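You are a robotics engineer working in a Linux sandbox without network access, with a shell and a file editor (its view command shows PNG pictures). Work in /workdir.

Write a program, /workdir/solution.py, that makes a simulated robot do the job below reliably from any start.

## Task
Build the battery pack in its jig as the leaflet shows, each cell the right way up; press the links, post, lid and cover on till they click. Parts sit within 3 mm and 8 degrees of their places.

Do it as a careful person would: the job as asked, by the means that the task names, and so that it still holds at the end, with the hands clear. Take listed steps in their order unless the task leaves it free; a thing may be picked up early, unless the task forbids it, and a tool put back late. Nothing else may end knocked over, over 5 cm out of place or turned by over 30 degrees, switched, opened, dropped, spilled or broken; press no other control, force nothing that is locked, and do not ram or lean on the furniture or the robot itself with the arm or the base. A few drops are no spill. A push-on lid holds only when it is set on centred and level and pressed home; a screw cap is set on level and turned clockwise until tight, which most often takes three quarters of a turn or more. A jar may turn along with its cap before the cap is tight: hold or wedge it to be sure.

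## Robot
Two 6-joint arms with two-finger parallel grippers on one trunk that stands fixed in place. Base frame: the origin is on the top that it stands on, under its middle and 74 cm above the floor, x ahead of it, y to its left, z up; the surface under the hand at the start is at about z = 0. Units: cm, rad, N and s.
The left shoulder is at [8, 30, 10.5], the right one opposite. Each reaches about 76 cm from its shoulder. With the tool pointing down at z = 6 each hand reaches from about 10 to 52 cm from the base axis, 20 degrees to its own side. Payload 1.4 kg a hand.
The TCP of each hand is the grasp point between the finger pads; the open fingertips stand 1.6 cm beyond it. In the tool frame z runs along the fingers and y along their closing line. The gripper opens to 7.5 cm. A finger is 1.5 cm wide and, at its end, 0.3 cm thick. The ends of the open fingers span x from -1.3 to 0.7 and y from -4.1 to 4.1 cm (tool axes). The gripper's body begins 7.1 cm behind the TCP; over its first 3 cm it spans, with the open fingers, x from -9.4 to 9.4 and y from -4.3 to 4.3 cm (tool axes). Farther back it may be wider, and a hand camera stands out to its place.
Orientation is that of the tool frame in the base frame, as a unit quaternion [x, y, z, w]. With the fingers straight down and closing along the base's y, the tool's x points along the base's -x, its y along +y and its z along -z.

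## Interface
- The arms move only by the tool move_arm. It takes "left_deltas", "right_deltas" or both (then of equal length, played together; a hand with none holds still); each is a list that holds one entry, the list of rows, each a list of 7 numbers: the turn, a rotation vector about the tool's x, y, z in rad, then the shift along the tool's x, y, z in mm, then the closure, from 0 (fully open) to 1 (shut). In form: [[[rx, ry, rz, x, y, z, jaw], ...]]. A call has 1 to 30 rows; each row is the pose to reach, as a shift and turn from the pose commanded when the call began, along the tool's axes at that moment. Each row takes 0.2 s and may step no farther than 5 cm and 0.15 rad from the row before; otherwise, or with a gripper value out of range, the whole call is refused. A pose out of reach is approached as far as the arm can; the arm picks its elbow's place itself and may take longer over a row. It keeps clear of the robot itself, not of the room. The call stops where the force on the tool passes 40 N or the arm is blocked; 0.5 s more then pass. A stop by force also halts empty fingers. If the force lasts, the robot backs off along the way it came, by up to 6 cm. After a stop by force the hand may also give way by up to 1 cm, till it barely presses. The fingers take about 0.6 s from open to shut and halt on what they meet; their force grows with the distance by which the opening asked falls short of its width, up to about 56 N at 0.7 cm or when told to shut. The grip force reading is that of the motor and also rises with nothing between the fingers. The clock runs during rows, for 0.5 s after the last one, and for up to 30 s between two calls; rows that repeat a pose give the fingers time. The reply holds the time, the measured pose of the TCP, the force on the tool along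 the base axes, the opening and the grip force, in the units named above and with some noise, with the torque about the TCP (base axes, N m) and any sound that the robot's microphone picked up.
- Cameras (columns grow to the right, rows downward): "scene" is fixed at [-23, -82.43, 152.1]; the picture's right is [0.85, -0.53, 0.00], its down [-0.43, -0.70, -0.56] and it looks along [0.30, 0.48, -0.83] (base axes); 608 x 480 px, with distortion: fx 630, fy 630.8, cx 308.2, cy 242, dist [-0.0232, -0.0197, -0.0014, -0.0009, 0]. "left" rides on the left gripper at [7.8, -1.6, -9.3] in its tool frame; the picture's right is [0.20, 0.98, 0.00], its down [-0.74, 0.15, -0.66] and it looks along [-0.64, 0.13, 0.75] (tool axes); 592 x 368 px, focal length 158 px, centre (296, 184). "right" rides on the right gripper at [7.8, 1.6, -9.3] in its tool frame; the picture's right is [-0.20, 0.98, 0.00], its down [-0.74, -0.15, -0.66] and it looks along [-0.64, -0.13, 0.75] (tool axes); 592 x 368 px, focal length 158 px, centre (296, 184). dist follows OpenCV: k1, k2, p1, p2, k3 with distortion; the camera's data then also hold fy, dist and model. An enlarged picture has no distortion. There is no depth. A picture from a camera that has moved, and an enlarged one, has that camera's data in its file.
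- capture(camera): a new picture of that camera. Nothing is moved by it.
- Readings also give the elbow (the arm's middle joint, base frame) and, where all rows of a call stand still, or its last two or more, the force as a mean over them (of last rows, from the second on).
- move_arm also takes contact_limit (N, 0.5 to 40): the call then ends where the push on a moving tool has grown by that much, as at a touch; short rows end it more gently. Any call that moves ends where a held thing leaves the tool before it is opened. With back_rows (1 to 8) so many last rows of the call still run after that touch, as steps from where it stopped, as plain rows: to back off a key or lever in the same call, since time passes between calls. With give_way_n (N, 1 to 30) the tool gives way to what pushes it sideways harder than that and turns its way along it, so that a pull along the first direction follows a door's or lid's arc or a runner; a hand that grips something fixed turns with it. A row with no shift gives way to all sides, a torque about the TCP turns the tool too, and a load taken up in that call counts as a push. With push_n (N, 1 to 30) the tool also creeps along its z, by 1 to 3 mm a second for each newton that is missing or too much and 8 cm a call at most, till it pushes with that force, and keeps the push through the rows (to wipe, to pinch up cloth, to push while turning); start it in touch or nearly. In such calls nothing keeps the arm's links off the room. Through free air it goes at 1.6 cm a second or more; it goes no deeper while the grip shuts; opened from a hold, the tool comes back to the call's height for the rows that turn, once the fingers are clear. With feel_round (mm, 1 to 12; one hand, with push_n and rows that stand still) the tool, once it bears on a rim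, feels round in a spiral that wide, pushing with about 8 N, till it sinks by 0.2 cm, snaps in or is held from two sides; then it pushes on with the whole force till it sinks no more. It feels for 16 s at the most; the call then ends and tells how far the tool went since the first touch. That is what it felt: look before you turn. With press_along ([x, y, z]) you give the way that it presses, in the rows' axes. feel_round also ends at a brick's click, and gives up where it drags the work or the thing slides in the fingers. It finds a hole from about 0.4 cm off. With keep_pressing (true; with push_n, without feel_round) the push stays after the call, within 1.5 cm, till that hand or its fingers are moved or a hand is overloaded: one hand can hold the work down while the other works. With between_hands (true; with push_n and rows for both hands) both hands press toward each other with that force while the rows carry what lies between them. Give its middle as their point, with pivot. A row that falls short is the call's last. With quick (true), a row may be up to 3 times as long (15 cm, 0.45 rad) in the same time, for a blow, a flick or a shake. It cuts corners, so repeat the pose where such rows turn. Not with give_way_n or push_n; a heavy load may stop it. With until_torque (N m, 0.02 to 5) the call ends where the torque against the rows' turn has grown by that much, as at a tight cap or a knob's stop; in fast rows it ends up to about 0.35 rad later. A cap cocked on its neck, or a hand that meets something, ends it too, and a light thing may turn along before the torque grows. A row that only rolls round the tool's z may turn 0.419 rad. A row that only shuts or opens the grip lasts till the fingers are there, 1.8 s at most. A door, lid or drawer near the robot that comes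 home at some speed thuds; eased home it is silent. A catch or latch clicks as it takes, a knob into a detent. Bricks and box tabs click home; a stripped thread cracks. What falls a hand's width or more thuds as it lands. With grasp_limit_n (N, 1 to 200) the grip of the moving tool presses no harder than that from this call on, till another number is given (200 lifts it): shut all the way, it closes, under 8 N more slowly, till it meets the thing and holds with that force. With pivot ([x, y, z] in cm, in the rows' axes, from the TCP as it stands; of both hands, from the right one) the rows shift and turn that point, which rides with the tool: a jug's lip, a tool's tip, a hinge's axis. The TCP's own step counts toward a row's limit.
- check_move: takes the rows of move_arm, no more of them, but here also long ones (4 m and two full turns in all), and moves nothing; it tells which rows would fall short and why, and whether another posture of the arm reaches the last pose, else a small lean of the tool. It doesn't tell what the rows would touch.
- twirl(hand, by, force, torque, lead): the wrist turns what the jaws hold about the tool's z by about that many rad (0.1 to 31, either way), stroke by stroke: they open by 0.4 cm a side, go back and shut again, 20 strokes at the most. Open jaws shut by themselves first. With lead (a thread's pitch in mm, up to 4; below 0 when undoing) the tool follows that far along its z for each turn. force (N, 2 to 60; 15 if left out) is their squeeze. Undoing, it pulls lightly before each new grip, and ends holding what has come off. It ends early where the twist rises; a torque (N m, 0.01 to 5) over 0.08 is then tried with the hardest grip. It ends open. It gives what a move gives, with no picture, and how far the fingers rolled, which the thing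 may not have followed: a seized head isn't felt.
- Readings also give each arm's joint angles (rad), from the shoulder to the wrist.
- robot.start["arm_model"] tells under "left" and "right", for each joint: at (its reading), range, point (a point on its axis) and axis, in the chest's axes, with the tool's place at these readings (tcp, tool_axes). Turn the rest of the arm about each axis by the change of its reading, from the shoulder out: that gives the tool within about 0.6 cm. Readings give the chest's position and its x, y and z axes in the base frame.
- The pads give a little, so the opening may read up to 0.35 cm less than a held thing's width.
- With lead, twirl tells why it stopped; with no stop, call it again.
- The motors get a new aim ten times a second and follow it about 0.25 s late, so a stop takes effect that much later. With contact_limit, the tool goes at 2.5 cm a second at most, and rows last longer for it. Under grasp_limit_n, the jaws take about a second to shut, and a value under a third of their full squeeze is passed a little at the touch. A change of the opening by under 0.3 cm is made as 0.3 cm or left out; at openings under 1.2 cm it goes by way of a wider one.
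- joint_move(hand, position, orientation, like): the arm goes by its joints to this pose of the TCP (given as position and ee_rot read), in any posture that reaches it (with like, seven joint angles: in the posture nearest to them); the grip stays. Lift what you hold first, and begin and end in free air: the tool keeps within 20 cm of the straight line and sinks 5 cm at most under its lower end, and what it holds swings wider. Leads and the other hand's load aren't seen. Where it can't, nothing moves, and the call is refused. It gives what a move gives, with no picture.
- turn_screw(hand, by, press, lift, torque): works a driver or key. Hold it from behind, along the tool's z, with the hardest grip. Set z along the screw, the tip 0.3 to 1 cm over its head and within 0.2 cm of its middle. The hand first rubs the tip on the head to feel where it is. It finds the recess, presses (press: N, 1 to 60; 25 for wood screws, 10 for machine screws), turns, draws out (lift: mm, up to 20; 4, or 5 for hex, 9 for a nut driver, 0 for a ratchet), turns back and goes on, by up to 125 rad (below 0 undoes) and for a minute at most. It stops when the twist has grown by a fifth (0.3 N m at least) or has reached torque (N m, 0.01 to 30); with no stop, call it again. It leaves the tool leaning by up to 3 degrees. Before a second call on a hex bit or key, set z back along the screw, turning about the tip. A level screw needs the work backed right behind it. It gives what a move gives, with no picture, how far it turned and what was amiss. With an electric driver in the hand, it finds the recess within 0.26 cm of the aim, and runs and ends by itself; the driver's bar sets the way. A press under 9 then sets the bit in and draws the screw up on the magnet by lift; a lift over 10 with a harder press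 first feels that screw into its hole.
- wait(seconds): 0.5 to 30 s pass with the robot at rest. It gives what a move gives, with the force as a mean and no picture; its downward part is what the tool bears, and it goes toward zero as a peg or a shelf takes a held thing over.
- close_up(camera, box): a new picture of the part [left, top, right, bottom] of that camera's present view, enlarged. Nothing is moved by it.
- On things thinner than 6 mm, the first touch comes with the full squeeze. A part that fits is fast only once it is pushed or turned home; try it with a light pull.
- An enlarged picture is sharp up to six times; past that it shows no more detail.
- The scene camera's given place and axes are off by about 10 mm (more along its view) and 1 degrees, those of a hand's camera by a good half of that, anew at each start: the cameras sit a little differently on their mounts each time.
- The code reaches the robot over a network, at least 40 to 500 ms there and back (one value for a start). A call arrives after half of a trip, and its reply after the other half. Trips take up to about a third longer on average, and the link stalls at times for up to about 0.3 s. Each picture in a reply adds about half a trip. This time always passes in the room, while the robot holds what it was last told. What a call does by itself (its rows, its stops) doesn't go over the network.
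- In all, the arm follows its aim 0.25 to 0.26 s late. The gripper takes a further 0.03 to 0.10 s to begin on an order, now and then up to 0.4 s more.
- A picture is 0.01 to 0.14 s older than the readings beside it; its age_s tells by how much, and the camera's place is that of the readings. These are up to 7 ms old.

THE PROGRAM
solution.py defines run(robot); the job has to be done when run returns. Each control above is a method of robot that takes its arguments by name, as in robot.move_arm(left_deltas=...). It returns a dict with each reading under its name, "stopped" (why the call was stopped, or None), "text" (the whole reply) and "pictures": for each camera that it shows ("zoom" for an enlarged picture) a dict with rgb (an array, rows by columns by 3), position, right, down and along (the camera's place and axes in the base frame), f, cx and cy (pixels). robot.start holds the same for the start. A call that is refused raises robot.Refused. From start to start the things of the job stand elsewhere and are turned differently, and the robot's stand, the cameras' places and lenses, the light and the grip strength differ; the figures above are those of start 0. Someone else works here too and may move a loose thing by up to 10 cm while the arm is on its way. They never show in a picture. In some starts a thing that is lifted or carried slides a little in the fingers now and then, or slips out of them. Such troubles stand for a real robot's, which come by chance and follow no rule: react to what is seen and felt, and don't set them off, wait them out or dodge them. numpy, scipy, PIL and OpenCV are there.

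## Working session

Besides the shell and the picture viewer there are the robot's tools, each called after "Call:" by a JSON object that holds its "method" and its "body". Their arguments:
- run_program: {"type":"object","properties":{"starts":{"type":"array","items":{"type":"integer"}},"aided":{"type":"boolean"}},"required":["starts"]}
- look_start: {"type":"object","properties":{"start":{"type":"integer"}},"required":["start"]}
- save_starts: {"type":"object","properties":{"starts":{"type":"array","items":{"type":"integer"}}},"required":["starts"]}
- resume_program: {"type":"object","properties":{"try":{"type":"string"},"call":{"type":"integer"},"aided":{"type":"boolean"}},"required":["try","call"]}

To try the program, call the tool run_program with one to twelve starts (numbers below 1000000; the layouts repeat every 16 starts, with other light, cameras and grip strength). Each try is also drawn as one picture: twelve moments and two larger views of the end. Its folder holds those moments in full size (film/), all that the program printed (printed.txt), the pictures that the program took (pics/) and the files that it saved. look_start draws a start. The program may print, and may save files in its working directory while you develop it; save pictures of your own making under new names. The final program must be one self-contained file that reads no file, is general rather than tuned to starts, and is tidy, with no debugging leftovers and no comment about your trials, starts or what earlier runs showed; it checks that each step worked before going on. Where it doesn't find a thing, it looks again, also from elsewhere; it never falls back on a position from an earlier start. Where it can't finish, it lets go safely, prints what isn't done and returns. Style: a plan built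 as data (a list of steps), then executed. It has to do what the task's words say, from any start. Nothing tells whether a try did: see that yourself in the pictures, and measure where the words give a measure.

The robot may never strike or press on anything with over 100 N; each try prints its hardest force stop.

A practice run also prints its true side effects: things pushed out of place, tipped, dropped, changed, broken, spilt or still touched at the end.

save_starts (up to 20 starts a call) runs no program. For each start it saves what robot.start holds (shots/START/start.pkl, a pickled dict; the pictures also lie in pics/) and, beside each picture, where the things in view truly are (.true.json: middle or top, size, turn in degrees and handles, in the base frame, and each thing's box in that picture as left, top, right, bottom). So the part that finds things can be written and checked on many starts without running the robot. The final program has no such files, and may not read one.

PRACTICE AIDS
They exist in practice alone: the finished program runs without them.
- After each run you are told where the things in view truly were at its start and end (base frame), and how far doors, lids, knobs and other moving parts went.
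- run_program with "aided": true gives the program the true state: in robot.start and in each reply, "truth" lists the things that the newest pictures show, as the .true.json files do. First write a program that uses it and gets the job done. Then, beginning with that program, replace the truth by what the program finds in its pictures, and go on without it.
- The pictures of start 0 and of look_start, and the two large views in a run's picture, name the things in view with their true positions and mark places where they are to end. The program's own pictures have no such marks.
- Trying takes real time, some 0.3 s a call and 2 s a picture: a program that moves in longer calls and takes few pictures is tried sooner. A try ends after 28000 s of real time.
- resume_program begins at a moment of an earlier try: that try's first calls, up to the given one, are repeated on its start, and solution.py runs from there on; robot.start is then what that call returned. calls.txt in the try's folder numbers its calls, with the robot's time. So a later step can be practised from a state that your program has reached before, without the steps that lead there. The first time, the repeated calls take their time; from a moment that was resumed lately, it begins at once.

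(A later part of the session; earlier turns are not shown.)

Call:
{"method": "run_program", "body": {"starts": [1682,1683,1685,1686,1688,1689,1692,1693,1697,1699,1700,1703]}}

```text
start 1682: the program ran to its end; ended at 1210 s after 784 calls; force stops 0; side effects: none; picture: runs/051_start1682/film.png
truly, at the start (base frame, cm): pack base middle [40.1, -3.2, 2.7], turned -109.0 degrees; green cell middle [16.1, 23.6, 2.2], turned -152.0 degrees; green cell middle [26.4, 16.6, 2.5], turned -81.0 degrees; green cell middle [25.8, 20.7, 2.5], turned -81.0 degrees; green cell middle [27.1, 12.4, 2.5], turned -81.0 degrees; green cell middle [27.7, 8.3, 2.5], turned -81.0 degrees; green cell middle [30.5, 25.7, 2.5], turned -81.0 degrees; green cell middle [40.2, 21.9, 2.2], turned -95.0 degrees; green cell middle [31.1, 21.6, 2.5], turned -81.0 degrees; green cell middle [37.9, 16.3, 2.2], turned 62.0 degrees; green cell middle [33.1, 9.1, 2.5], turned -81.0 degrees; heat sensor middle [45.2, -20.9, 2.4], turned -81.0 degrees; cell link middle [39.5, -29.9, 0.5], turned -97.0 degrees; cell link middle [47.7, -40.1, 0.5], turned 142.0 degrees; cell link middle [14.3, -34.9, 0.5], turned -54.0 degrees; cell link middle [29.1, -33.0, 0.5], turned 7.0 degrees
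truly, at the end (base frame, cm): pack base middle [28.0, -8.0, 3.1], turned -81.0 degrees; terminal post middle [27.3, -3.1, 7.3], turned -81.0 degrees; pack lid middle [28.1, -8.4, 4.6], turned -81.0 degrees; contact cover middle [27.3, -3.1, 8.8], turned -81.0 degrees; hammer case middle [21.0, 42.6, 4.1], turned -81.0 degrees; hammer pin middle [34.8, 45.0, 1.7], turned -81.0 degrees
heat sensor into its hole: the sensor does not go home
heat sensor into its hole: stopped in row 19 (right hand): the held thing left the tool; the commanded pose is now the measured one
lid: stopped in row 5 (right hand): the held thing left the tool; the commanded pose is now the measured one

start 1683: the program ran to its end; ended at 1052 s after 702 calls; force stops 0; side effects: none; picture: runs/051_start1683/film.png
truly, at the start (base frame, cm): pack base middle [38.9, 12.5, 2.7], turned -7.0 degrees; green cell middle [30.3, 41.6, 2.2], turned 3.0 degrees; green cell middle [14.1, 24.3, 2.2], turned 128.0 degrees; green cell middle [27.1, 22.4, 2.5], turned -81.0 degrees; green cell middle [27.7, 18.3, 2.5], turned -81.0 degrees; green cell middle [30.5, 35.7, 2.5], turned -81.0 degrees; green cell middle [31.8, 27.4, 2.5], turned -81.0 degrees; green cell middle [31.1, 31.6, 2.5], turned -81.0 degrees; green cell middle [43.4, 24.0, 2.2], turned -164.0 degrees; green cell middle [33.1, 19.1, 2.5], turned -81.0 degrees; heat sensor middle [45.2, -10.9, 2.4], turned -81.0 degrees; cell link middle [33.1, -18.4, 0.5], turned -21.0 degrees; cell link middle [15.4, -20.6, 0.5], turned -172.0 degrees; cell link middle [22.1, -11.9, 0.5], turned 173.0 degrees; cell link middle [54.2, -26.6, 0.5], turned 98.0 degrees; terminal post middle [17.1, -0.8, 1.0], turned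 54.0 degrees
truly, at the end (base frame, cm): pack base middle [28.0, 1.9, 3.1], turned -81.0 degrees; terminal post middle [27.3, 6.9, 7.3], turned -80.0 degrees; pack lid middle [28.1, 1.5, 4.6], turned -81.0 degrees; contact cover middle [27.3, 6.9, 8.8], turned -81.0 degrees; new rotor middle [37.0, -77.0, 6.3], turned -81.0 degrees
plus-up cell 4: the fingers missed the cell

start 1685: the program ran to its end; ended at 837 s after 610 calls; force stops 0; side effects: none; picture: runs/051_start1685/film.png
truly, at the start (base frame, cm): pack base middle [17.6, 1.8, 2.7], turned -100.0 degrees; green cell middle [17.6, 25.7, 2.2], turned -93.0 degrees; green cell middle [26.4, 16.6, 2.5], turned -81.0 degrees; green cell middle [25.8, 20.7, 2.5], turned -81.0 degrees; green cell middle [27.1, 12.4, 2.5], turned -81.0 degrees; green cell middle [38.4, -3.9, 2.2], turned 126.0 degrees; green cell middle [30.5, 25.7, 2.5], turned -81.0 degrees; green cell middle [52.1, 13.8, 2.2], turned 10.0 degrees; green cell middle [31.1, 21.6, 2.5], turned -81.0 degrees; green cell middle [44.8, 11.0, 2.2], turned -146.0 degrees; green cell middle [33.1, 9.1, 2.5], turned -81.0 degrees; heat sensor middle [45.2, -20.9, 2.4], turned -81.0 degrees; cell link middle [31.1, -24.3, 0.5], turned 78.0 degrees; cell link middle [21.9, -11.3, 0.5], turned 158.0 degrees; cell link middle [14.9, -21.9, 0.5], turned 69.0 degrees; cell link middle [38.8, -14.6, 0.5], turned -32.0 degrees
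truly, at the end (base frame, cm): pack base middle [28.0, -8.0, 3.1], turned -81.0 degrees; green cell middle [30.2, -13.6, 2.9], turned 114.0 degrees; terminal post middle [27.2, -3.1, 7.3], turned -81.0 degrees; pack lid middle [28.1, -8.4, 4.6], turned -81.0 degrees; contact cover middle [27.2, -3.1, 8.8], turned -81.0 degrees; hammer case middle [21.0, 42.6, 4.1], turned -81.0 degrees; motor sleeve middle [16.6, 51.5, 4.1], turned -81.0 degrees; drive anvil middle [33.3, 54.1, 4.3], turned 9.0 degrees; vane rotor middle [32.4, 60.1, 4.4], turned -81.0 degrees

start 1686: the program ran to its end; ended at 947 s after 668 calls; force stops 0; side effects: none; picture: runs/051_start1686/film.png
truly, at the start (base frame, cm): pack base middle [37.8, 4.7, 2.7], turned -74.0 degrees; green cell middle [26.4, 26.6, 2.5], turned -81.0 degrees; green cell middle [22.3, 17.9, 2.2], turned -56.0 degrees; green cell middle [27.1, 22.4, 2.5], turned -81.0 degrees; green cell middle [27.7, 18.3, 2.5], turned -81.0 degrees; green cell middle [30.5, 35.7, 2.5], turned -81.0 degrees; green cell middle [31.8, 27.4, 2.5], turned -81.0 degrees; green cell middle [31.1, 31.6, 2.5], turned -81.0 degrees; green cell middle [32.4, 23.3, 2.5], turned -81.0 degrees; green cell middle [33.1, 19.1, 2.5], turned -81.0 degrees; heat sensor middle [45.2, -10.9, 2.4], turned -81.0 degrees; cell link middle [9.8, -15.3, 0.5], turned -139.0 degrees; cell link middle [32.7, -40.2, 0.5], turned -126.0 degrees; cell link middle [22.0, -12.5, 0.5], turned 117.0 degrees; cell link middle [18.6, -1.7, 0.5], turned 132.0 degrees; terminal post middle [35.4, -24.5, 1.0], turned -31.0 degrees
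truly, at the end (base frame, cm): pack base middle [28.0, 2.0, 3.1], turned -81.0 degrees; green cell middle [26.4, 4.1, 2.9], turned -106.0 degrees; green cell middle [26.8, 1.4, 2.9], turned -176.0 degrees; green cell middle [28.6, 7.1, 2.9], turned -141.0 degrees; green cell middle [25.9, 6.7, 2.9], turned -124.0 degrees; green cell middle [29.4, 1.8, 2.9], turned 71.0 degrees; green cell middle [29.8, -0.9, 2.9], turned 115.0 degrees; green cell middle [27.3, -1.3, 2.9], turned 84.0 degrees; green cell middle [29.0, 4.4, 2.9], turned -149.0 degrees; heat sensor middle [28.3, 0.3, 3.7], turned 165.0 degrees; cell link middle [27.4, -2.6, 5.5], turned -81.0 degrees; cell link middle [30.0, -2.2, 5.5], turned 99.0 degrees; cell link middle [29.2, 3.1, 5.5], turned 99.0 degrees; terminal post middle [27.3, 6.9, 7.3], turned -80.0 degrees; pack lid middle [28.1, 1.6, 4.6], turned -81.0 degrees; contact cover middle [27.3, 6.9, 8.8], turned -80.0 degrees
link 3: the fingers missed the link

start 1688: the program ran to its end; ended at 1074 s after 713 calls; force stops 0; side effects: none; picture: runs/051_start1688/film.png
truly, at the start (base frame, cm): pack base middle [45.5, -27.3, 2.7], turned -54.0 degrees; green cell middle [17.1, -13.8, 2.2], turned 19.0 degrees; green cell middle [31.4, -8.4, 2.5], turned -81.0 degrees; green cell middle [30.8, -4.3, 2.5], turned -81.0 degrees; green cell middle [32.1, -12.6, 2.5], turned -81.0 degrees; green cell middle [18.3, -19.4, 2.2], turned -125.0 degrees; green cell middle [35.5, 0.7, 2.5], turned -81.0 degrees; green cell middle [36.8, -7.6, 2.5], turned -81.0 degrees; green cell middle [36.1, -3.4, 2.5], turned -81.0 degrees; green cell middle [46.0, -14.8, 2.2], turned 132.0 degrees; green cell middle [38.1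, -15.9, 2.5], turned -81.0 degrees; heat sensor middle [50.2, -45.9, 2.4], turned -81.0 degrees; cell link middle [51.4, -41.1, 0.5], turned 148.0 degrees; cell link middle [47.6, -73.1, 0.5], turned -154.0 degrees; cell link middle [43.0, -53.8, 0.5], turned 104.0 degrees; cell link middle [33.1, -49.9, 0.5], turned -103.0 degrees
truly, at the end (base frame, cm): pack base middle [33.0, -33.1, 3.1], turned -81.0 degrees; terminal post middle [32.2, -28.2, 7.3], turned -81.0 degrees; pack lid middle [33.1, -33.5, 4.6], turned -81.0 degrees; contact cover middle [32.2, -28.2, 8.8], turned 99.0 degrees; hammer cage middle [20.1, 35.9, 2.2], turned -81.0 degrees; cam spring middle [29.2, 32.7, 0.9], turned -81.0 degrees; vane rotor middle [37.4, 35.1, 4.4], turned -81.0 degrees; motor sleeve middle [21.6, 26.5, 4.1], turned -81.0 degrees; drive anvil middle [38.3, 29.1, 4.3], turned 9.0 degrees; bronze end plate middle [23.4, 59.7, 0.6], turned -81.0 degrees; hammer pin middle [39.2, 23.7, 1.7], turned -81.0 degrees; hammer pin middle [39.8, 20.0, 1.7], turned -81.0 degrees; alloy end plate middle [22.4, 69.1, 0.6], turned -81.0 degrees; leaflet middle [57.2, 53.4, 13.3], turned -81.0 degrees; leaflet middle [67.0, -28.1, 13.3], turned -81.0 degrees

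start 1689: the program ran to its end; ended at 1012 s after 687 calls; force stops 0; side effects: none; picture: runs/051_start1689/film.png
truly, at the start (base frame, cm): pack base middle [47.2, -12.4, 2.7], turned -82.0 degrees; green cell middle [38.8, 6.9, 2.2], turned -177.0 degrees; green cell middle [31.4, -8.4, 2.5], turned -81.0 degrees; green cell middle [21.1, -15.4, 2.2], turned 93.0 degrees; green cell middle [32.1, -12.6, 2.5], turned -81.0 degrees; green cell middle [43.2, -27.4, 2.2], turned -148.0 degrees; green cell middle [35.5, 0.7, 2.5], turned -81.0 degrees; green cell middle [36.8, -7.6, 2.5], turned -81.0 degrees; green cell middle [36.1, -3.4, 2.5], turned -81.0 degrees; green cell middle [37.4, -11.7, 2.5], turned -81.0 degrees; green cell middle [38.1, -15.9, 2.5], turned -81.0 degrees; heat sensor middle [50.2, -45.9, 2.4], turned -81.0 degrees; cell link middle [46.7, -34.3, 0.5], turned -29.0 degrees; cell link middle [24.8, -46.5, 0.5], turned 83.0 degrees; cell link middle [38.5, -70.9, 0.5], turned 15.0 degrees; cell link middle [43.3, -46.5, 0.5], turned -92.0 degrees
truly, at the end (base frame, cm): pack base middle [33.0, -33.1, 3.1], turned -81.0 degrees; green cell middle [32.7, -39.0, 2.9], turned -70.0 degrees; green cell middle [34.4, -33.3, 2.9], turned 134.0 degrees; green cell middle [33.9, -30.6, 2.9], turned -17.0 degrees; green cell middle [33.6, -27.9, 2.9], turned -94.0 degrees; green cell middle [30.9, -28.4, 2.9], turned -122.0 degrees; green cell middle [35.3, -38.6, 2.9], turned -142.0 degrees; green cell middle [32.2, -36.4, 2.9], turned -138.0 degrees; green cell middle [31.8, -33.7, 2.9], turned 5.0 degrees; cell link middle [34.2, -31.9, 5.5], turned 99.0 degrees; terminal post middle [32.2, -28.1, 7.3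], turned -81.0 degrees; pack lid middle [33.1, -33.5, 4.6], turned -81.0 degrees; contact cover middle [32.2, -28.1, 8.8], turned -81.0 degrees; cam spring middle [29.2, 32.7, 0.9], turned -81.0 degrees; vane rotor middle [37.4, 35.1, 4.4], turned -81.0 degrees; drive anvil middle [38.3, 29.1, 4.3], turned 9.0 degrees
base into the jig: stopped in row 6 (right hand): the held thing left the tool; the commanded pose is now the measured one
plus-up cell 4: stopped in row 10 (right hand): the held thing left the tool; the commanded pose is now the measured one

start 1692: the program ran to its end; ended at 935 s after 653 calls; force stops 0; side effects: none; picture: runs/051_start1692/film.png
truly, at the start (base frame, cm): pack base middle [47.8, -24.6, 2.7], turned 105.0 degrees; green cell middle [14.4, -8.0, 2.2], turned -161.0 degrees; green cell middle [31.4, -8.4, 2.5], turned -81.0 degrees; green cell middle [30.8, -4.3, 2.5], turned -81.0 degrees; green cell middle [32.1, -12.6, 2.5], turned -81.0 degrees; green cell middle [24.2, -22.5, 2.2], turned -17.0 degrees; green cell middle [35.5, 0.7, 2.5], turned -81.0 degrees; green cell middle [48.0, -5.7, 2.2], turned -124.0 degrees; green cell middle [36.1, -3.4, 2.5], turned -81.0 degrees; green cell middle [48.1, -13.0, 2.2], turned -16.0 degrees; green cell middle [38.1, -15.9, 2.5], turned -81.0 degrees; cell link middle [19.6, -44.0, 0.5], turned -138.0 degrees; cell link middle [45.5, -49.6, 0.5], turned -11.0 degrees; cell link middle [59.2, -56.7, 0.5], turned 131.0 degrees; cell link middle [35.3, -49.2, 0.5], turned -11.0 degrees; terminal post middle [32.7, -57.1, 1.0], turned -111.0 degrees
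truly, at the end (base frame, cm): pack base middle [33.0, -33.1, 3.1], turned -81.0 degrees; terminal post middle [32.2, -28.1, 7.3], turned -82.0 degrees; pack lid middle [33.1, -33.5, 4.6], turned -81.0 degrees; contact cover middle [32.2, -28.1, 8.8], turned -81.0 degrees; hammer cage middle [20.1, 35.9, 2.2], turned -81.0 degrees; cam spring middle [29.2, 32.7, 0.9], turned -81.0 degrees; vane rotor middle [37.4, 35.1, 4.4], turned -81.0 degrees; motor sleeve middle [21.6, 26.5, 4.1], turned -81.0 degrees; drive anvil middle [38.3, 29.1, 4.3], turned 9.0 degrees; bronze end plate middle [23.4, 59.7, 0.6], turned -81.0 degrees; hammer pin middle [39.2, 23.7, 1.7], turned -81.0 degrees; hammer pin middle [39.8, 20.0, 1.7], turned -81.0 degrees; alloy end plate middle [22.4, 69.1, 0.6], turned -81.0 degrees; leaflet middle [57.2, 53.4, 13.3], turned -81.0 degrees; leaflet middle [67.1, -30.5, 13.3], turned -81.0 degrees
base into the jig: stopped in row 19 (right hand): the held thing left the tool; the commanded pose is now the measured one

start 1693: the program ran to its end; ended at 903 s after 632 calls; force stops 0; side effects: none; picture: runs/051_start1693/film.png
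truly, at the start (base frame, cm): pack base middle [44.0, -22.7, 2.7], turned 2.0 degrees; green cell middle [17.7, 4.5, 2.2], turned 34.0 degrees; green cell middle [31.4, -8.4, 2.5], turned -81.0 degrees; green cell middle [30.8, -4.3, 2.5], turned -81.0 degrees; green cell middle [32.1, -12.6, 2.5], turned -81.0 degrees; green cell middle [32.7, -16.7, 2.5], turned -81.0 degrees; green cell middle [35.5, 0.7, 2.5], turned -81.0 degrees; green cell middle [44.0, -11.1, 2.2], turned 102.0 degrees; green cell middle [36.1, -3.4, 2.5], turned -81.0 degrees; green cell middle [37.4, -11.7, 2.5], turned -81.0 degrees; green cell middle [38.1, -15.9, 2.5], turned -81.0 degrees; heat sensor middle [50.2, -45.9, 2.4], turned -81.0 degrees; cell link middle [40.5, -56.8, 0.5], turned 20.0 degrees; cell link middle [32.1, -58.2, 0.5], turned 46.0 degrees; cell link middle [48.8, -61.9, 0.5], turned -57.0 degrees; cell link middle [42.3, -66.6, 0.5], turned 95.0 degrees
truly, at the end (base frame, cm): pack base middle [33.0, -33.1, 3.1], turned -81.0 degrees; terminal post middle [32.3, -28.1, 7.3], turned -81.0 degrees; pack lid middle [33.1, -33.5, 4.6], turned -81.0 degrees; contact cover middle [32.3, -28.1, 8.8], turned -81.0 degrees; hammer cage middle [20.1, 35.9, 2.2], turned -81.0 degrees; cam spring middle [29.2, 32.7, 0.9], turned -81.0 degrees; vane rotor middle [37.4, 35.1, 4.4], turned -81.0 degrees; motor sleeve middle [21.6, 26.5, 4.1], turned -81.0 degrees; drive anvil middle [38.3, 29.1, 4.3], turned 9.0 degrees; bronze end plate middle [23.4, 59.7, 0.6], turned -81.0 degrees; hammer pin middle [39.2, 23.7, 1.7], turned -81.0 degrees; hammer pin middle [39.8, 20.0, 1.7], turned -81.0 degrees; alloy end plate middle [22.4, 69.1, 0.6], turned -81.0 degrees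; leaflet middle [57.2, 53.4, 13.3], turned -81.0 degrees; leaflet middle [66.6, -29.3, 13.3], turned -81.0 degrees
link 3: the fingers missed the link

start 1697: the program ran to its end; ended at 2866 s after 1709 calls; force stops 0; side effects: none; picture: runs/051_start1697/film.png
truly, at the start (base frame, cm): pack base middle [38.0, 5.0, 2.7], turned -95.0 degrees; green cell middle [26.4, 26.6, 2.5], turned -81.0 degrees; green cell middle [14.3, 26.4, 2.2], turned 175.0 degrees; green cell middle [27.1, 22.4, 2.5], turned -81.0 degrees; green cell middle [27.7, 18.3, 2.5], turned -81.0 degrees; green cell middle [30.5, 35.7, 2.5], turned -81.0 degrees; green cell middle [31.8, 27.4, 2.5], turned -81.0 degrees; green cell middle [31.2, 31.6, 2.5], turned -84.0 degrees; green cell middle [32.4, 23.3, 2.5], turned -81.0 degrees; green cell middle [33.1, 19.1, 2.5], turned -81.0 degrees; heat sensor middle [45.2, -10.9, 2.4], turned -81.0 degrees; cell link middle [16.5, -5.1, 0.5], turned 133.0 degrees; cell link middle [20.1, -18.3, 0.5], turned 36.0 degrees; cell link middle [23.8, -25.2, 0.5], turned 114.0 degrees; cell link middle [45.6, 0.7, 0.5], turned -116.0 degrees; terminal post middle [7.0, -15.8, 1.0], turned 11.0 degrees
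truly, at the end (base frame, cm): pack base middle [42.0, 10.5, 2.7], turned 0.0 degrees; green cell middle [26.3, 2.0, 2.6], turned 85.0 degrees; green cell middle [29.6, -4.2, 2.6], turned 148.0 degrees; green cell middle [4.6, -5.0, 1.1], turned -4.0 degrees; green cell middle [27.1, -1.7, 2.4], turned 25.0 degrees; green cell middle [36.9, 9.1, 2.5], turned -23.0 degrees; green cell middle [26.9, 7.9, 2.0], turned 153.0 degrees; green cell middle [39.6, 11.7, 2.5], turned -31.0 degrees; green cell middle [28.2, 3.4, 1.5], turned 53.0 degrees; green cell middle [26.4, -5.4, 2.4], turned 101.0 degrees; green cell middle [29.3, -0.9, 1.5], turned -178.0 degrees; heat sensor middle [43.7, 10.5, 3.3], turned 36.0 degrees; cell link middle [15.2, -12.8, 0.5], turned 116.0 degrees; cell link middle [19.5, -4.1, 0.5], turned -63.0 degrees; cell link middle [29.6, 43.3, 0.5], turned 27.0 degrees; cell link middle [45.6, 0.7, 0.5], turned -116.0 degrees
base into the jig: stopped in row 5 (left hand): the held thing left the tool; the commanded pose is now the measured one
base into the jig: the base has left the fingers
plus-up cell 3: stopped in row 2 (left hand): the held thing left the tool; the commanded pose is now the measured one
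plus-up cell 4: the cell is not where it was put
plus-up cell 4: the fingers met something on their way to the cell
plus-up cell 4: the fingers met something on their way to the cell
plus-up cell 5: the cell does not go home
plus-up cell 5: the cell does not go home
plus-up cell 5: the cell does not go home
plus-up cell 5: the cell does not go home
plus-up cell 5: the cell does not go home
link 1: the link does not go home
link 1: the link does not go home
link 1: the link does not go home
link 1: the link does not go home
link 1: the link does not go home
link 1: the link does not go home
link 1: the link does not go home
link 1: the link does not go home
link 1: the link does not go home
link 1: the link does not go home
link 1: the link does not go home
link 1: the link does not go home
link 1: the link does not go home
link 1: the link does not go home
link 1: the link does not go home
link 1: the link does not go home
link 1: the link does not go home
link 1: the link does not go home
Stopped: too many tries. Not done: link 1, link 2, link 3, link 4, terminal post, lid, contact cover.

start 1699: the program ran to its end; ended at 990 s after 651 calls; force stops 0; side effects: none; picture: runs/051_start1699/film.png
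truly, at the start (base frame, cm): pack base middle [38.9, 12.5, 2.7], turned -7.0 degrees; green cell middle [30.3, 41.6, 2.2], turned 3.0 degrees; green cell middle [26.4, 26.6, 2.5], turned -81.0 degrees; green cell middle [14.1, 24.3, 2.2], turned 128.0 degrees; green cell middle [27.1, 22.4, 2.5], turned -81.0 degrees; green cell middle [27.7, 18.3, 2.5], turned -81.0 degrees; green cell middle [30.5, 35.7, 2.5], turned -81.0 degrees; green cell middle [31.8, 27.4, 2.5], turned -81.0 degrees; green cell middle [31.1, 31.6, 2.5], turned -81.0 degrees; green cell middle [43.4, 24.0, 2.2], turned -164.0 degrees; green cell middle [33.1, 19.1, 2.5], turned -81.0 degrees; heat sensor middle [45.2, -10.9, 2.4], turned -81.0 degrees; cell link middle [33.1, -18.4, 0.5], turned -21.0 degrees; cell link middle [22.1, -11.9, 0.5], turned 173.0 degrees; cell link middle [54.2, -26.6, 0.5], turned 98.0 degrees; terminal post middle [17.1, -0.8, 1.0], turned 54.0 degrees
truly, at the end (base frame, cm): pack base middle [28.0, 1.9, 3.1], turned -81.0 degrees; terminal post middle [27.3, 6.9, 7.3], turned -80.0 degrees; pack lid middle [28.1, 1.6, 4.6], turned -81.0 degrees; contact cover middle [27.3, 6.9, 8.8], turned -81.0 degrees; hammer case middle [21.0, 52.6, 4.1], turned -81.0 degrees; cam spring middle [24.2, 67.7, 0.9], turned -81.0 degrees; vane rotor middle [32.4, 70.1, 4.4], turned -81.0 degrees; hammer cage middle [15.1, 70.9, 2.2], turned -81.0 degrees; new rotor middle [37.0, -77.0, 6.3], turned -81.0 degrees

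start 1700: the program ran to its end; ended at 1037 s after 670 calls; force stops 0; side effects: none; picture: runs/051_start1700/film.png
truly, at the start (base frame, cm): pack base middle [42.7, -3.8, 2.7], turned -99.0 degrees; green cell middle [11.1, 12.7, 2.2], turned 26.0 degrees; green cell middle [26.4, 16.6, 2.5], turned -81.0 degrees; green cell middle [10.1, 19.3, 2.2], turned 153.0 degrees; green cell middle [27.1, 12.4, 2.5], turned -81.0 degrees; green cell middle [27.7, 8.3, 2.5], turned -81.0 degrees; green cell middle [30.5, 25.7, 2.5], turned -81.0 degrees; green cell middle [31.8, 17.4, 2.5], turned -81.0 degrees; green cell middle [31.1, 21.6, 2.5], turned -81.0 degrees; green cell middle [32.4, 13.3, 2.5], turned -81.0 degrees; green cell middle [33.1, 9.1, 2.5], turned -81.0 degrees; heat sensor middle [45.2, -20.9, 2.4], turned -81.0 degrees; cell link middle [10.0, -11.7, 0.5], turned 116.0 degrees; cell link middle [32.8, -42.9, 0.5], turned -78.0 degrees; cell link middle [38.3, -28.4, 0.5], turned 70.0 degrees; cell link middle [16.2, -22.1, 0.5], turned -153.0 degrees
truly, at the end (base frame, cm): pack base middle [28.0, -8.1, 3.1], turned -81.0 degrees; terminal post middle [27.3, -3.1, 7.3], turned -80.0 degrees; pack lid middle [28.1, -8.4, 4.6], turned -81.0 degrees; contact cover middle [27.3, -3.1, 8.8], turned 99.0 degrees; hammer case middle [21.0, 42.6, 4.1], turned -81.0 degrees; motor sleeve middle [16.6, 51.5, 4.1], turned -81.0 degrees; hammer pin middle [34.8, 45.0, 1.7], turned -81.0 degrees; hammer pin middle [34.2, 48.7, 1.7], turned -81.0 degrees; drive anvil middle [33.3, 54.1, 4.3], turned 9.0 degrees; cam spring middle [24.2, 57.7, 0.9], turned -81.0 degrees; hammer cage middle [15.1, 60.9, 2.2], turned -81.0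 degrees
plus-up cell 5: the arm fell short
plus-up cell 5: the arm fell short

start 1703: the program ran to its end; ended at 1429 s after 837 calls; force stops 0; side effects: none; picture: runs/051_start1703/film.png
truly, at the start (base frame, cm): pack base middle [41.9, 8.7, 2.7], turned -55.0 degrees; green cell middle [13.4, 30.1, 2.2], turned 162.0 degrees; green cell middle [26.4, 26.6, 2.5], turned -81.0 degrees; green cell middle [6.7, 17.6, 2.2], turned 137.0 degrees; green cell middle [27.1, 22.4, 2.5], turned -81.0 degrees; green cell middle [26.0, 10.9, 2.6], turned 150.0 degrees; green cell middle [30.5, 35.7, 2.5], turned -81.0 degrees; green cell middle [31.8, 27.4, 2.5], turned -81.0 degrees; green cell middle [31.1, 31.6, 2.5], turned -81.0 degrees; green cell middle [40.8, 22.1, 2.2], turned 37.0 degrees; green cell middle [33.1, 19.1, 2.5], turned -81.0 degrees; heat sensor middle [45.2, -10.9, 2.4], turned -81.0 degrees; cell link middle [33.3, -24.6, 0.5], turned 18.0 degrees; cell link middle [12.3, -13.8, 0.5], turned 178.0 degrees; cell link middle [29.8, -13.0, 0.5], turned -68.0 degrees; cell link middle [10.7, -1.7, 0.5], turned -101.0 degrees
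truly, at the end (base frame, cm): pack base middle [28.0, 2.0, 3.1], turned -81.0 degrees; cell link middle [27.4, -2.6, 5.5], turned -81.0 degrees; terminal post middle [27.3, 6.9, 7.3], turned -80.0 degrees; pack lid middle [28.1, 1.6, 4.6], turned -81.0 degrees; contact cover middle [27.3, 6.9, 8.8], turned -81.0 degrees; hammer case middle [21.0, 52.6, 4.1], turned -81.0 degrees; motor sleeve middle [16.6, 61.5, 4.1], turned -81.0 degrees; drive anvil middle [33.3, 64.1, 4.3], turned 9.0 degrees; new rotor middle [37.0, -77.0, 6.3], turned -81.0 degrees
plus-up cell 5: the cell does not go home
plus-up cell 5: the cell does not go home
terminal post: the post does not go home
```

```bash
cd /workdir; n=$(grep -n "^BEGIN" runs/051_start1697/out.txt | cut -d: -f1); awk -v n=$n 'NR>n' runs/051_start1697/out.txt | head -175 | grep -v -E "^  M .* --" | cut -c1-165
```

```text
NEXT_MOVE left base (37.42 5.35 -0.16 y-91.8 t0.0) w5.6 tool [37.42  5.52  2.83] tilt 10  drop 0.00 final False cpu 0.0/51
  P r t123.9 n19 [ 26.72 -41.75  17.17] off [-1.81 -1.13  0.77] w F [ 2. -2.  2.] g0.00 
  P l t132.1 n34 [37.07  5.29 10.09] off [-1.95 -0.57 -0.87] c F [ 2. -1.  1.] g0.00 
  P l t133.2 n1 [37.05  5.26 10.04] off [ 0.02  0.43 -2.94] c F [ 0. -1. -0.] g7.14 
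  M 134 l jig e0.90 p0.87 OK (27.38 1.49 0.01 y-77.8 t0.3) step [-0.2   0.02 -0.15  0.5  -2.67  0.3 ]
  M 135 l sensor stand e0.78 p0.71 OK (45.60 -9.82 0.03 y102.7 t0.1) step [-0.03  0.01 -0.02 -0.07  0.04  0.22]
VIEW missing  cpu 0.7/52
  M 136 l base e0.83 p0.77 OK (37.41 5.35 0.05 y-92.0 t0.5) step [ 0.27  0.35 -0.2  -0.08 -0.03  2.03]
  M 138 l base e0.68 p0.79 OK (37.43 5.33 -0.00 y88.2 t0.4) step [-0.25 -0.33 -1.81 -8.09  1.32  1.57]
  P l t136.1 n2 [37.41  5.58  6.02] off [0.34 1.02 1.72] w F [ 2. -2.  1.] g7.14 
  P l t138.4 n6 [37.29  5.43  2.61] off [-0.85 -0.57 -2.37] w F [1. 0. 2.] g7.14 
  P l t139.9 n1 [37.36  5.44  2.56] off [ 2.92 -0.34  5.33] c F [-3.  2.  1.] g5.55 
TEXT t: 141.7 / left_position: [38.18, 5.81, 5.46] / left_ee_rot: [0.731, 0.678, -0.067, 0.023] / left_ft_force: [-1.0, 1.0, -1.8] / left_torque: [-0.01, -0.02, -0.0
  P l t141.7 n5 [37.4   5.52  5.4 ] off [ 0.38  0.77 -1.54] w F [-1.  1. -2.] g1.83 stopped in row 5 (left hand): the held thing left the tool; the commanded pose is
RECOVER 1
  P l t142.6 n1 [37.36  5.54  5.4 ] off [-0.32  0.18 -0.03] c F [ 0.  1. -1.] g0.00 
RECOVER 2
  P l t143.3 n1 [37.36  5.55  5.4 ] off [-0.   0.1  0. ] c F [-0. -0.  1.] g0.00 
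  P l t144.3 n1 [37.36  5.54  5.4 ] off [-0. -0.  0.] c F [ 0. -0.  1.] g0.60 
  P l t145.1 n1 [37.41  5.62  8.2 ] off [ 0.41  0.81 -1.98] w F [-3.  1. -2.] g0.60 
  P r t145.9 n1 [ 26.69 -41.81  17.14] off [-0.17 -0.51 -0.22] c F [-1.  1.  0.] g0.00 
  P l t146.7 n1 [37.41  5.58  8.32] off [-1.44 -0.96 -3.9 ] c F [ 1. -1.  0.] g0.00 
  P l t155.8 n38 [33.9   5.23 14.13] off [-0.68 -1.45 -2.71] c F [ 4. -4.  2.] g0.00 
  M 139 l jig e0.86 p0.87 OK (27.68 1.55 0.01 y-77.4 t0.2) step [-0.04 -0.08  0.19  0.52  0.33  0.36]
  M 140 l rack e0.94 p0.77 OK (27.08 27.17 0.00 y102.5 t0.1) step [ 0.03  0.03  0.04 -0.15  0.25 -0.22]
  M 141 l sensor stand e0.88 p0.85 OK (45.59 -9.83 0.02 y102.7 t0.1) step [ 0.    0.01 -0.02 -0.14  0.08  0.13]
  M 142 l cell e0.82 p0.75 OK (26.27 18.34 0.26 y8.5 t0.1) step [-0.06  0.02 -0.01 -0.13 -0.54 -0.23]
  M 143 l base e0.88 p0.86 OK (37.54 5.27 -0.08 y-91.6 t0.1) step [ 0.15  0.02 -0.86 -0.37 -0.6   0.83]
  M 144 l base e0.74 p0.75 OK (37.54 5.27 -0.09 y88.4 t0.1) step [-0.1  -0.08  0.85 -1.89  0.74  0.71]
  M 145 l base e0.74 p0.75 OK (37.54 5.27 -0.09 y88.4 t0.1) step [ -0.09  -0.06 -18.21  -2.41  -3.54   0.68]
  M 151 l base e0.74 p0.75 OK (37.54 5.27 -0.09 y88.4 t0.1) step [-0.1  -0.07 -0.81  0.37  0.57  0.71]
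  M 152 l base e0.74 p0.75 OK (37.54 5.27 -0.09 y88.4 t0.1) step [-0.1  -0.07 -0.81  0.37  0.57  0.71]
VIEW missing  cpu 4.3/57
NEXT_MOVE right base (37.55 5.28 -0.14 y-91.6 t0.0) w5.6 tool [37.54  4.94  2.8 ] tilt 20  drop 0.00 final False cpu 0.0/58
  P l t165.1 n19 [21.62 41.99 17.09] off [ 0.16 -1.3  -0.6 ] w F [ 0. -1. -0.] g0.00 
  P r t173.2 n33 [37.7   4.73  9.31] off [ 3.66 -3.4  -9.1 ] c F [5. 4. 2.] g0.00 
  P r t174.3 n1 [37.67  4.77  9.32] off [ 2.37 -1.79 -6.04] c F [2. 2. 0.] g7.14 
  M 153 r jig e0.80 p0.74 OK (27.74 1.81 0.10 y-77.4 t0.3) step [ 0.19  0.35  0.2  -1.75  1.35  1.24]
  M 155 r base e0.78 p0.97 OK (39.63 11.96 -0.13 y-92.5 t0.2) step [  0.22  -0.06   1.82 -11.03   3.28   0.32]
  M 165 r cell e0.82 p0.64 OK (26.33 18.31 0.30 y8.5 t0.2) step [-0.18 -0.12  0.    0.63  0.15  0.15]
VIEW missing  cpu 4.4/62
  M 166 r base e0.76 p0.98 OK (39.62 11.84 -0.11 y-92.6 t0.5) step [ 0.36 -0.03 -0.08  0.66  0.1   0.52]
NEXT_MOVE left base (39.62 11.85 -0.15 y-92.6 t0.3) w5.6 tool [39.61 12.03  2.84] tilt 10  drop 0.00 final False cpu 0.0/65
  P r t189.6 n33 [ 26.78 -41.78  17.03] off [ 2.05 -1.49 -1.34] c F [ 1. -1.  1.] g7.14 
  P l t197.8 n34 [39.42 11.85  9.79] off [-0.57  0.12 -3.32] c F [ 6. -2.  1.] g0.00 
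  P l t199.0 n1 [39.34 11.88  9.79] off [-0.25  1.4  -2.97] c F [-1. -0. -2.] g7.08 
  M 173 l jig e0.90 p0.81 OK (27.57 1.51 -0.03 y-77.7 t0.2) step [ 0.01 -0.04 -0.06  0.68 -0.76 -0.02]
  M 174 l sensor stand e0.89 p0.65 OK (45.56 -9.84 0.01 y102.7 t0.1) step [-0.02  0.01 -0.03 -0.13  0.2   0.09]
VIEW missing  cpu 0.6/66
  M 175 l base e0.85 p0.75 OK (39.56 11.99 -0.09 y-92.7 t0.1) step [-0.19  0.14 -0.01 -1.37 -0.64  0.56]
  M 177 l base e0.85 p0.75 OK (39.55 11.99 -0.09 y-92.7 t0.2) step [-0.14  0.12 27.82 -0.32  1.96  0.67]
  M 180 l base e0.71 p0.78 OK (39.56 11.99 -0.09 y87.3 t0.2) step [ 0.05 -0.1  -0.05  1.36  0.62  0.55]
  M 181 l base e0.70 p0.78 OK (39.56 11.99 -0.09 y87.3 t0.2) step [ 0.07 -0.09 -0.06  1.36  0.63  0.56]
  P l t202.8 n2 [39.59 12.18  5.89] off [0.45 0.42 0.48] w F [-0. -1.  1.] g7.08 
  P l t204.8 n5 [39.54 12.1   2.84] off [-0.13 -0.37 -0.05] w F [-0. -0.  2.] g7.08 
  P l t206.2 n1 [39.61 12.    2.82] off [ 2.93 -0.79  6.36] c F [-1.  2.  1.] g5.55 
  P l t207.8 n5 [39.62 12.08  5.38] off [ 0.1   0.77 -4.33] w F [-0.  0. -2.] g5.55 
  M 182 l base e0.84 p0.81 OK (39.57 12.01 2.43 y-92.9 t0.7) step [-0.44 -0.33  0.23  0.18 -0.24 -0.11]
NEXT_MOVE left base (39.57 12.01 2.43 y-92.9 t0.7) w5.6 tool [27.64  1.64  3.33] tilt 10 (27.64 1.59 0.37 y-77.6 t0.2) drop 0.00 final True cpu 0.0/68
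  P l t211.2 n11 [27.67  1.53  5.  ] off [ 0.31 -1.09 -1.13] w F [-0. -1.  1.] g5.55 
  M 183 l jig e0.88 p0.74 OK (27.69 1.54 0.00 y-77.6 t0.2) step [-0.01 -0.08 -0.04  0.57  0.39  0.37]
  M 184 l base e0.84 p0.68 OK (27.61 1.53 2.02 y-77.1 t0.3) step [ 0.02  0.15  0.03 -0.15  0.02  0.09]
  P l t212.5 n1 [27.65  1.7   4.69] off [0.14 0.68 0.79] w F [ 1. -1.  0.] g5.55 
  P l t213.9 n4 [27.48  1.6   4.11] off [-1.57 -0.3   2.19] w F [1. 1. 3.] g5.55 
  P l t215.3 n4 [27.59  1.69  4.07] off [-0.47  0.61  7.62] w F [ 1. -2.  5.] g5.55 
  P l t219.7 n19 [27.58  1.67  4.07] off [-0.57  0.37  8.01] c F [-0. -1.  3.] g5.55 
EASE base 0.74 STUCK
  P l t220.5 n1 [27.56  1.76  4.28] off [-0.76  1.32 -2.84] w F [-4.  2. -2.] g5.55 
  P l t221.3 n1 [27.71  1.65  4.67] off [0.7  0.21 1.01] w F [ 1. -3. -3.] g5.55 
  P l t222.3 n2 [27.57  1.53  4.04] off [-0.69 -1.04  1.73] w F [ 0. -0.  1.] g5.55 
  P l t223.3 n2 [27.69  1.67  3.27] off [0.52 0.37 0.25] w F [-1.  0.  2.] g5.55 
EASE base -0.06 in
  P l t224.1 n1 [27.65  1.59  3.31] off [-0.4  -0.75  0.39] c F [ 2. -2. -1.] g5.55 
  P l t225.1 n1 [27.7  1.6  3.3] off [ 0.14 -0.71  0.36] c F [1. 0. 0.] g6.24 
  P l t226.7 n5 [27.86  1.5   6.56] off [ 1.58 -0.97  2.58] w F [ 0. -0. -2.] g6.24 
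  P l t227.5 n1 [27.96  1.41  8.62] off [ 0.97 -0.93  3.51] w F [ 1. -2. -1.] g6.24 
  P l t228.3 n1 [28.02  1.42  9.42] off [0.65 0.19 0.91] w F [-0.  0. -2.] g6.24 
  M 185 l jig e0.74 p0.73 OK (27.73 1.71 -0.02 y-77.5 t0.1) step [ 0.05  0.01  0.05 -0.97  1.18  0.09]
  M 186 l base e0.87 p0.65 OK (27.59 1.57 0.32 y-77.6 t0.5) step [-0.32  0.02 -0.04  0.13 -0.51 -0.45]
INSPECT base into the jig cpu 0.7/69
ACCOMPLISH base into the jig ============================== cpu 18.9/69
NEXT_MOVE right sensor (45.52 -9.84 0.30 y7.3 t0.0) w0.8 tool [45.53 -9.94  4.79] tilt 6  drop 0.00 final False cpu 0.1/70
  P r t230.6 n1 [ 26.68 -41.78  16.98] off [ 1.77 -0.74 -1.75] c F [ 0. -0. -0.] g2.28 
  P l t237.4 n30 [21.53 41.96 17.25] off [-1.38 -0.97  1.  ] w F [ 1.  0. -0.] g6.24 
  P r t241.9 n18 [45.68 -9.8  11.65] off [ 1.5   1.37 -1.42] w F [-3. -2. -2.] g2.28 
  M 187 r sensor stand e0.97 p0.93 OK (45.52 -9.79 0.00 y102.7 t0.0) step [ 0.07 -0.   -0.01  0.45  0.48  0.01]
VIEW missing  cpu 0.6/71
  M 188 r sensor e0.98 p0.83 OK (45.56 -9.77 0.35 y7.4 t0.2) step [ 0.01 -0.19  0.01  0.49  0.61  0.57]
  P r t244.0 n2 [45.45 -9.86  7.67] off [-1.06  0.3  -1.22] w F [4. 1. 1.] g2.28 
  P r t246.3 n5 [45.54 -9.98  4.94] off [-0.2  -0.92  1.43] w F [-1. -1.  2.] g2.28 
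  P r t247.3 n1 [45.65 -9.96  4.9 ] off [2.01 1.31 7.38] c F [ 0. -1.  1.] g0.66 
  P r t248.9 n5 [45.72 -9.99  7.9 ] off [ 0.77 -0.35 -0.05] w F [-1.  0. -2.] g0.66 
  M 189 r sensor e0.92 p0.66 OK (45.74 -9.89 3.28 y-83.2 t0.6) step [ 0.15  0.29 -0.    0.94  0.04 -0.21]
NEXT_MOVE right sensor (45.74 -9.89 3.29 y-83.2 t0.6) w0.8 tool [27.99  0.23  6.19] tilt 6 (27.93 0.28 1.57 y-77.6 t0.2) drop 0.00 final True cpu 0.2/72
  P r t253.2 n14 [27.8   0.24  8.99] off [-1.94  0.16  0.7 ] w F [1. 2. 1.] g0.66 
  M 190 r base e0.86 p0.38 OK (27.66 1.82 0.36 y-77.5 t0.1) step [ 0.2   0.08  0.08 -2.14  0.66 -0.09]
  M 191 r sensor e0.93 p0.38 OK (27.68 0.15 4.42 y-57.5 t0.5) step [ 0.28  0.07  0.   -0.22 -0.    0.42]
  P r t254.7 n1 [28.01  0.22  8.29] off [ 0.16 -0.26 -0.8 ] w F [-0. -0. -1.] g0.66 
  P r t256.1 n4 [27.97  0.26  7.75] off [-0.32  0.16  2.58] w F [1. 0. 2.] g0.66 
  P r t257.5 n4 [28.07  0.15  6.93] off [ 0.74 -0.93 -0.17] w F [-0. -0.  2.] g0.66 
  P r t258.9 n4 [27.98  0.24  6.16] off [-0.23 -0.07  0.29] w F [-0. -0.  2.] g0.66 
EASE sensor 0.02 in
  P r t259.7 n1 [28.01  0.19  6.18] off [ 0.32 -0.49  0.22] c F [ 1. -1.  0.] g0.66 
  P r t260.6 n1 [28.01  0.18  6.18] off [ 0.33 -0.58  0.21] c F [ 0. -0. -0.] g1.35 
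  P r t262.2 n5 [28.07  0.13  9.14] off [ 0.63 -0.49 -0.41] w F [-0. -1. -3.] g1.35 
  P r t263.0 n1 [28.13  0.2  12.18] off [ 0.57  0.73 -0.06] w F [-0. -1. -1.] g1.35 
  M 192 r base e0.83 p0.33 OK (27.67 1.49 0.36 y-77.8 t0.2) step [ 0.03 -0.09 -0.2   1.25  0.09  0.03]
  M 193 r sensor e0.93 p0.77 OK (27.90 0.31 1.67 y-77.7 t0.2) step [ 0.18 -0.03 -0.   -0.32 -0.22  1.11]
INSPECT heat sensor into its hole cpu 0.5/73
ACCOMPLISH heat sensor into its hole ============================== cpu 3.6/73
NEXT_MOVE left cell (26.34 18.31 0.28 y8.5 t0.1) w2.2 tool [26.28 18.24  4.98] tilt 6  drop 0.00 final False cpu 1.4/75
  P l t266.4 n1 [21.47 41.98 17.25] off [ 2.07  0.35 -1.04] c F [ 1. -0. -0.] g3.75 
  P r t271.5 n21 [ 27.05 -41.72  17.21] off [ 0.16 -0.04  1.66] w F [ 3. -1.  2.] g1.35 
  P l t281.6 n43 [26.27 18.27 12.33] off [0.54 0.32 1.94] c F [ 2. -1.  1.] g3.75 
  M 194 l rack e0.97 p0.92 OK (27.38 27.20 0.11 y102.4 t0.4) step [-0.33  0.02 -0.13 -0.35 -2.75  0.85]
  M 195 l sensor stand e0.89 p0.74 OK (45.47 -9.86 -0.14 y102.6 t0.1) step [ 0.08 -0.15 -0.1  -0.07  0.9  -1.35]
  M 196 l cell e0.92 p0.55 OK (26.30 18.38 0.28 y8.5 t0.1) step [ 0.14  0.02 -0.01 -0.23  0.69 -0.04]
VIEW missing  cpu 1.3/77
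  M 197 l cell e0.90 p0.55 OK (26.30 18.39 0.28 y8.5 t0.1) step [ 0.1  -0.   -0.01  0.03  0.02  0.02]
  P l t284.6 n2 [26.1  18.32  7.71] off [-1.42  0.12 -2.65] w F [0. 0. 2.] g3.75 
  P l t286.4 n4 [26.26 18.3   4.89] off [ 0.13 -0.08 -0.86] w F [0. 0. 1.] g3.75 
  P l t287.4 n1 [26.26 18.34  4.79] off [ 1.39 -1.02  3.  ] c F [-0. -1.  3.] g2.10 
  P l t289.0 n5 [26.24 18.42  7.84] off [-0.15  0.81  0.49] w F [-0. -1. -2.] g2.10 
  M 198 l cell e0.87 p0.71 OK (26.41 18.52 3.25 y-131.6 t0.3) step [ 0.37 -0.03  0.01 -0.84  0.29 -0.9 ]
NEXT_MOVE left cell (26.41 18.52 3.26 y-131.6 t0.3) w2.2 tool [25.06  6.54  5.25] tilt 6 (25.21 6.60 0.66 y-77.7 t0.1) drop 0.00 final True cpu 0.3/78
  P l t292.6 n10 [24.91  6.56 11.01] off [-1.53  0.15 -2.8 ] w F [0. 1. 0.] g2.10 
  M 199 l base e0.85 p0.64 OK (27.67 1.61 0.32 y-77.6 t0.2) step [ 0.02  0.29  0.03  0.01  0.45 -0.42]
  M 200 l cell e0.88 p0.83 OK (25.02 6.61 6.45 y-157.7 t0.3) step [-0.01  0.09  0.01 -0.08 -0.02  0.06]
  P l t294.4 n1 [25.07  6.57 10.8 ] off [-0.    0.49  0.07] w F [-0. -1.  1.] g2.10 
  P l t295.4 n2 [25.03  6.48 10.  ] off [-0.46 -0.36 -0.07] w F [ 1. -0.  0.] g2.10 
  P l t296.8 n4 [25.06  6.45  9.08] off [-0.14 -0.64 -1.14] w F [-0.  2. -1.] g2.10 
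  P l t298.2 n4 [25.1   6.63  8.19] off [ 0.22  1.11 -0.96] w F [ 1. -1.  0.] g2.10 
  P l t299.6 n4 [25.11  6.51  7.4 ] off [ 0.36 -0.11  0.12] w F [0. 0. 0.] g2.10 
  P l t300.7 n2 [25.12  6.51  6.34] off [ 0.43 -0.09 -2.6 ] w F [ 2. -2. -0.] g2.10 
  P l t302.1 n4 [25.1   6.45  5.62] off [ 0.26 -0.72  0.84] w F [0. 0. 0.] g2.10 
  P l t303.1 n2 [25.17  6.57  5.21] off [0.92 0.55 0.86] w F [-1. -0.  3.] g2.10 
EASE cell -0.04 in
  P l t303.9 n1 [25.16  6.56  5.23] off [-0.1  -0.11  0.2 ] c F [-1.  2. -1.] g2.10 
  P l t305.2 n1 [25.18  6.56  5.24] off [ 0.09 -0.1   0.34] c F [-1.  0. -0.] g2.79 
  P l t306.8 n5 [25.36  6.45  8.48] off [ 1.87 -1.17  2.36] w F [-0. -1. -2.] g2.79 
  P l t307.6 n1 [25.44  6.37 11.51] off [ 0.75 -0.74  2.55] w F [-1. -0. -1.] g2.79 
  M 201 l base e0.85 p0.62 OK (27.75 1.78 0.38 y-77.5 t0.2) step [-0.08  0.07  0.2  -1.57  1.48  0.2 ]
  M 202 l cell e0.93 p0.75 OK (25.24 6.63 0.74 y-77.7 t0.1) step [ 0.14 -0.03  0.01 -0.22  0.18  0.67]
INSPECT plus-up cell 1 cpu 0.4/79
ACCOMPLISH plus-up cell 1 ============================== cpu 6.2/79
NEXT_MOVE left cell (29.79 27.77 0.32 y6.6 t0.1) w2.2 tool [29.62 27.88  4.99] tilt 12  drop 0.00 final False cpu 1.8/81
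  P l t310.9 n1 [25.39  6.24 11.5 ] off [-0.56 -0.35 -4.37] c F [-1. -0. -1.] g2.79 
  P l t319.3 n33 [29.53 27.81 12.19] off [ 0.21 -1.02  0.28] c F [ 3. -1.  1.] g2.79 
  P l t320.3 n1 [29.58 27.92 12.14] off [ 1.2   0.53 -1.35] c F [ 1. -0.  0.] g3.69 
  M 203 l rack e0.96 p0.92 OK (27.17 27.20 0.05 y102.6 t0.3) step [-0.15  0.06  0.16  0.26 -0.66  0.26]
```

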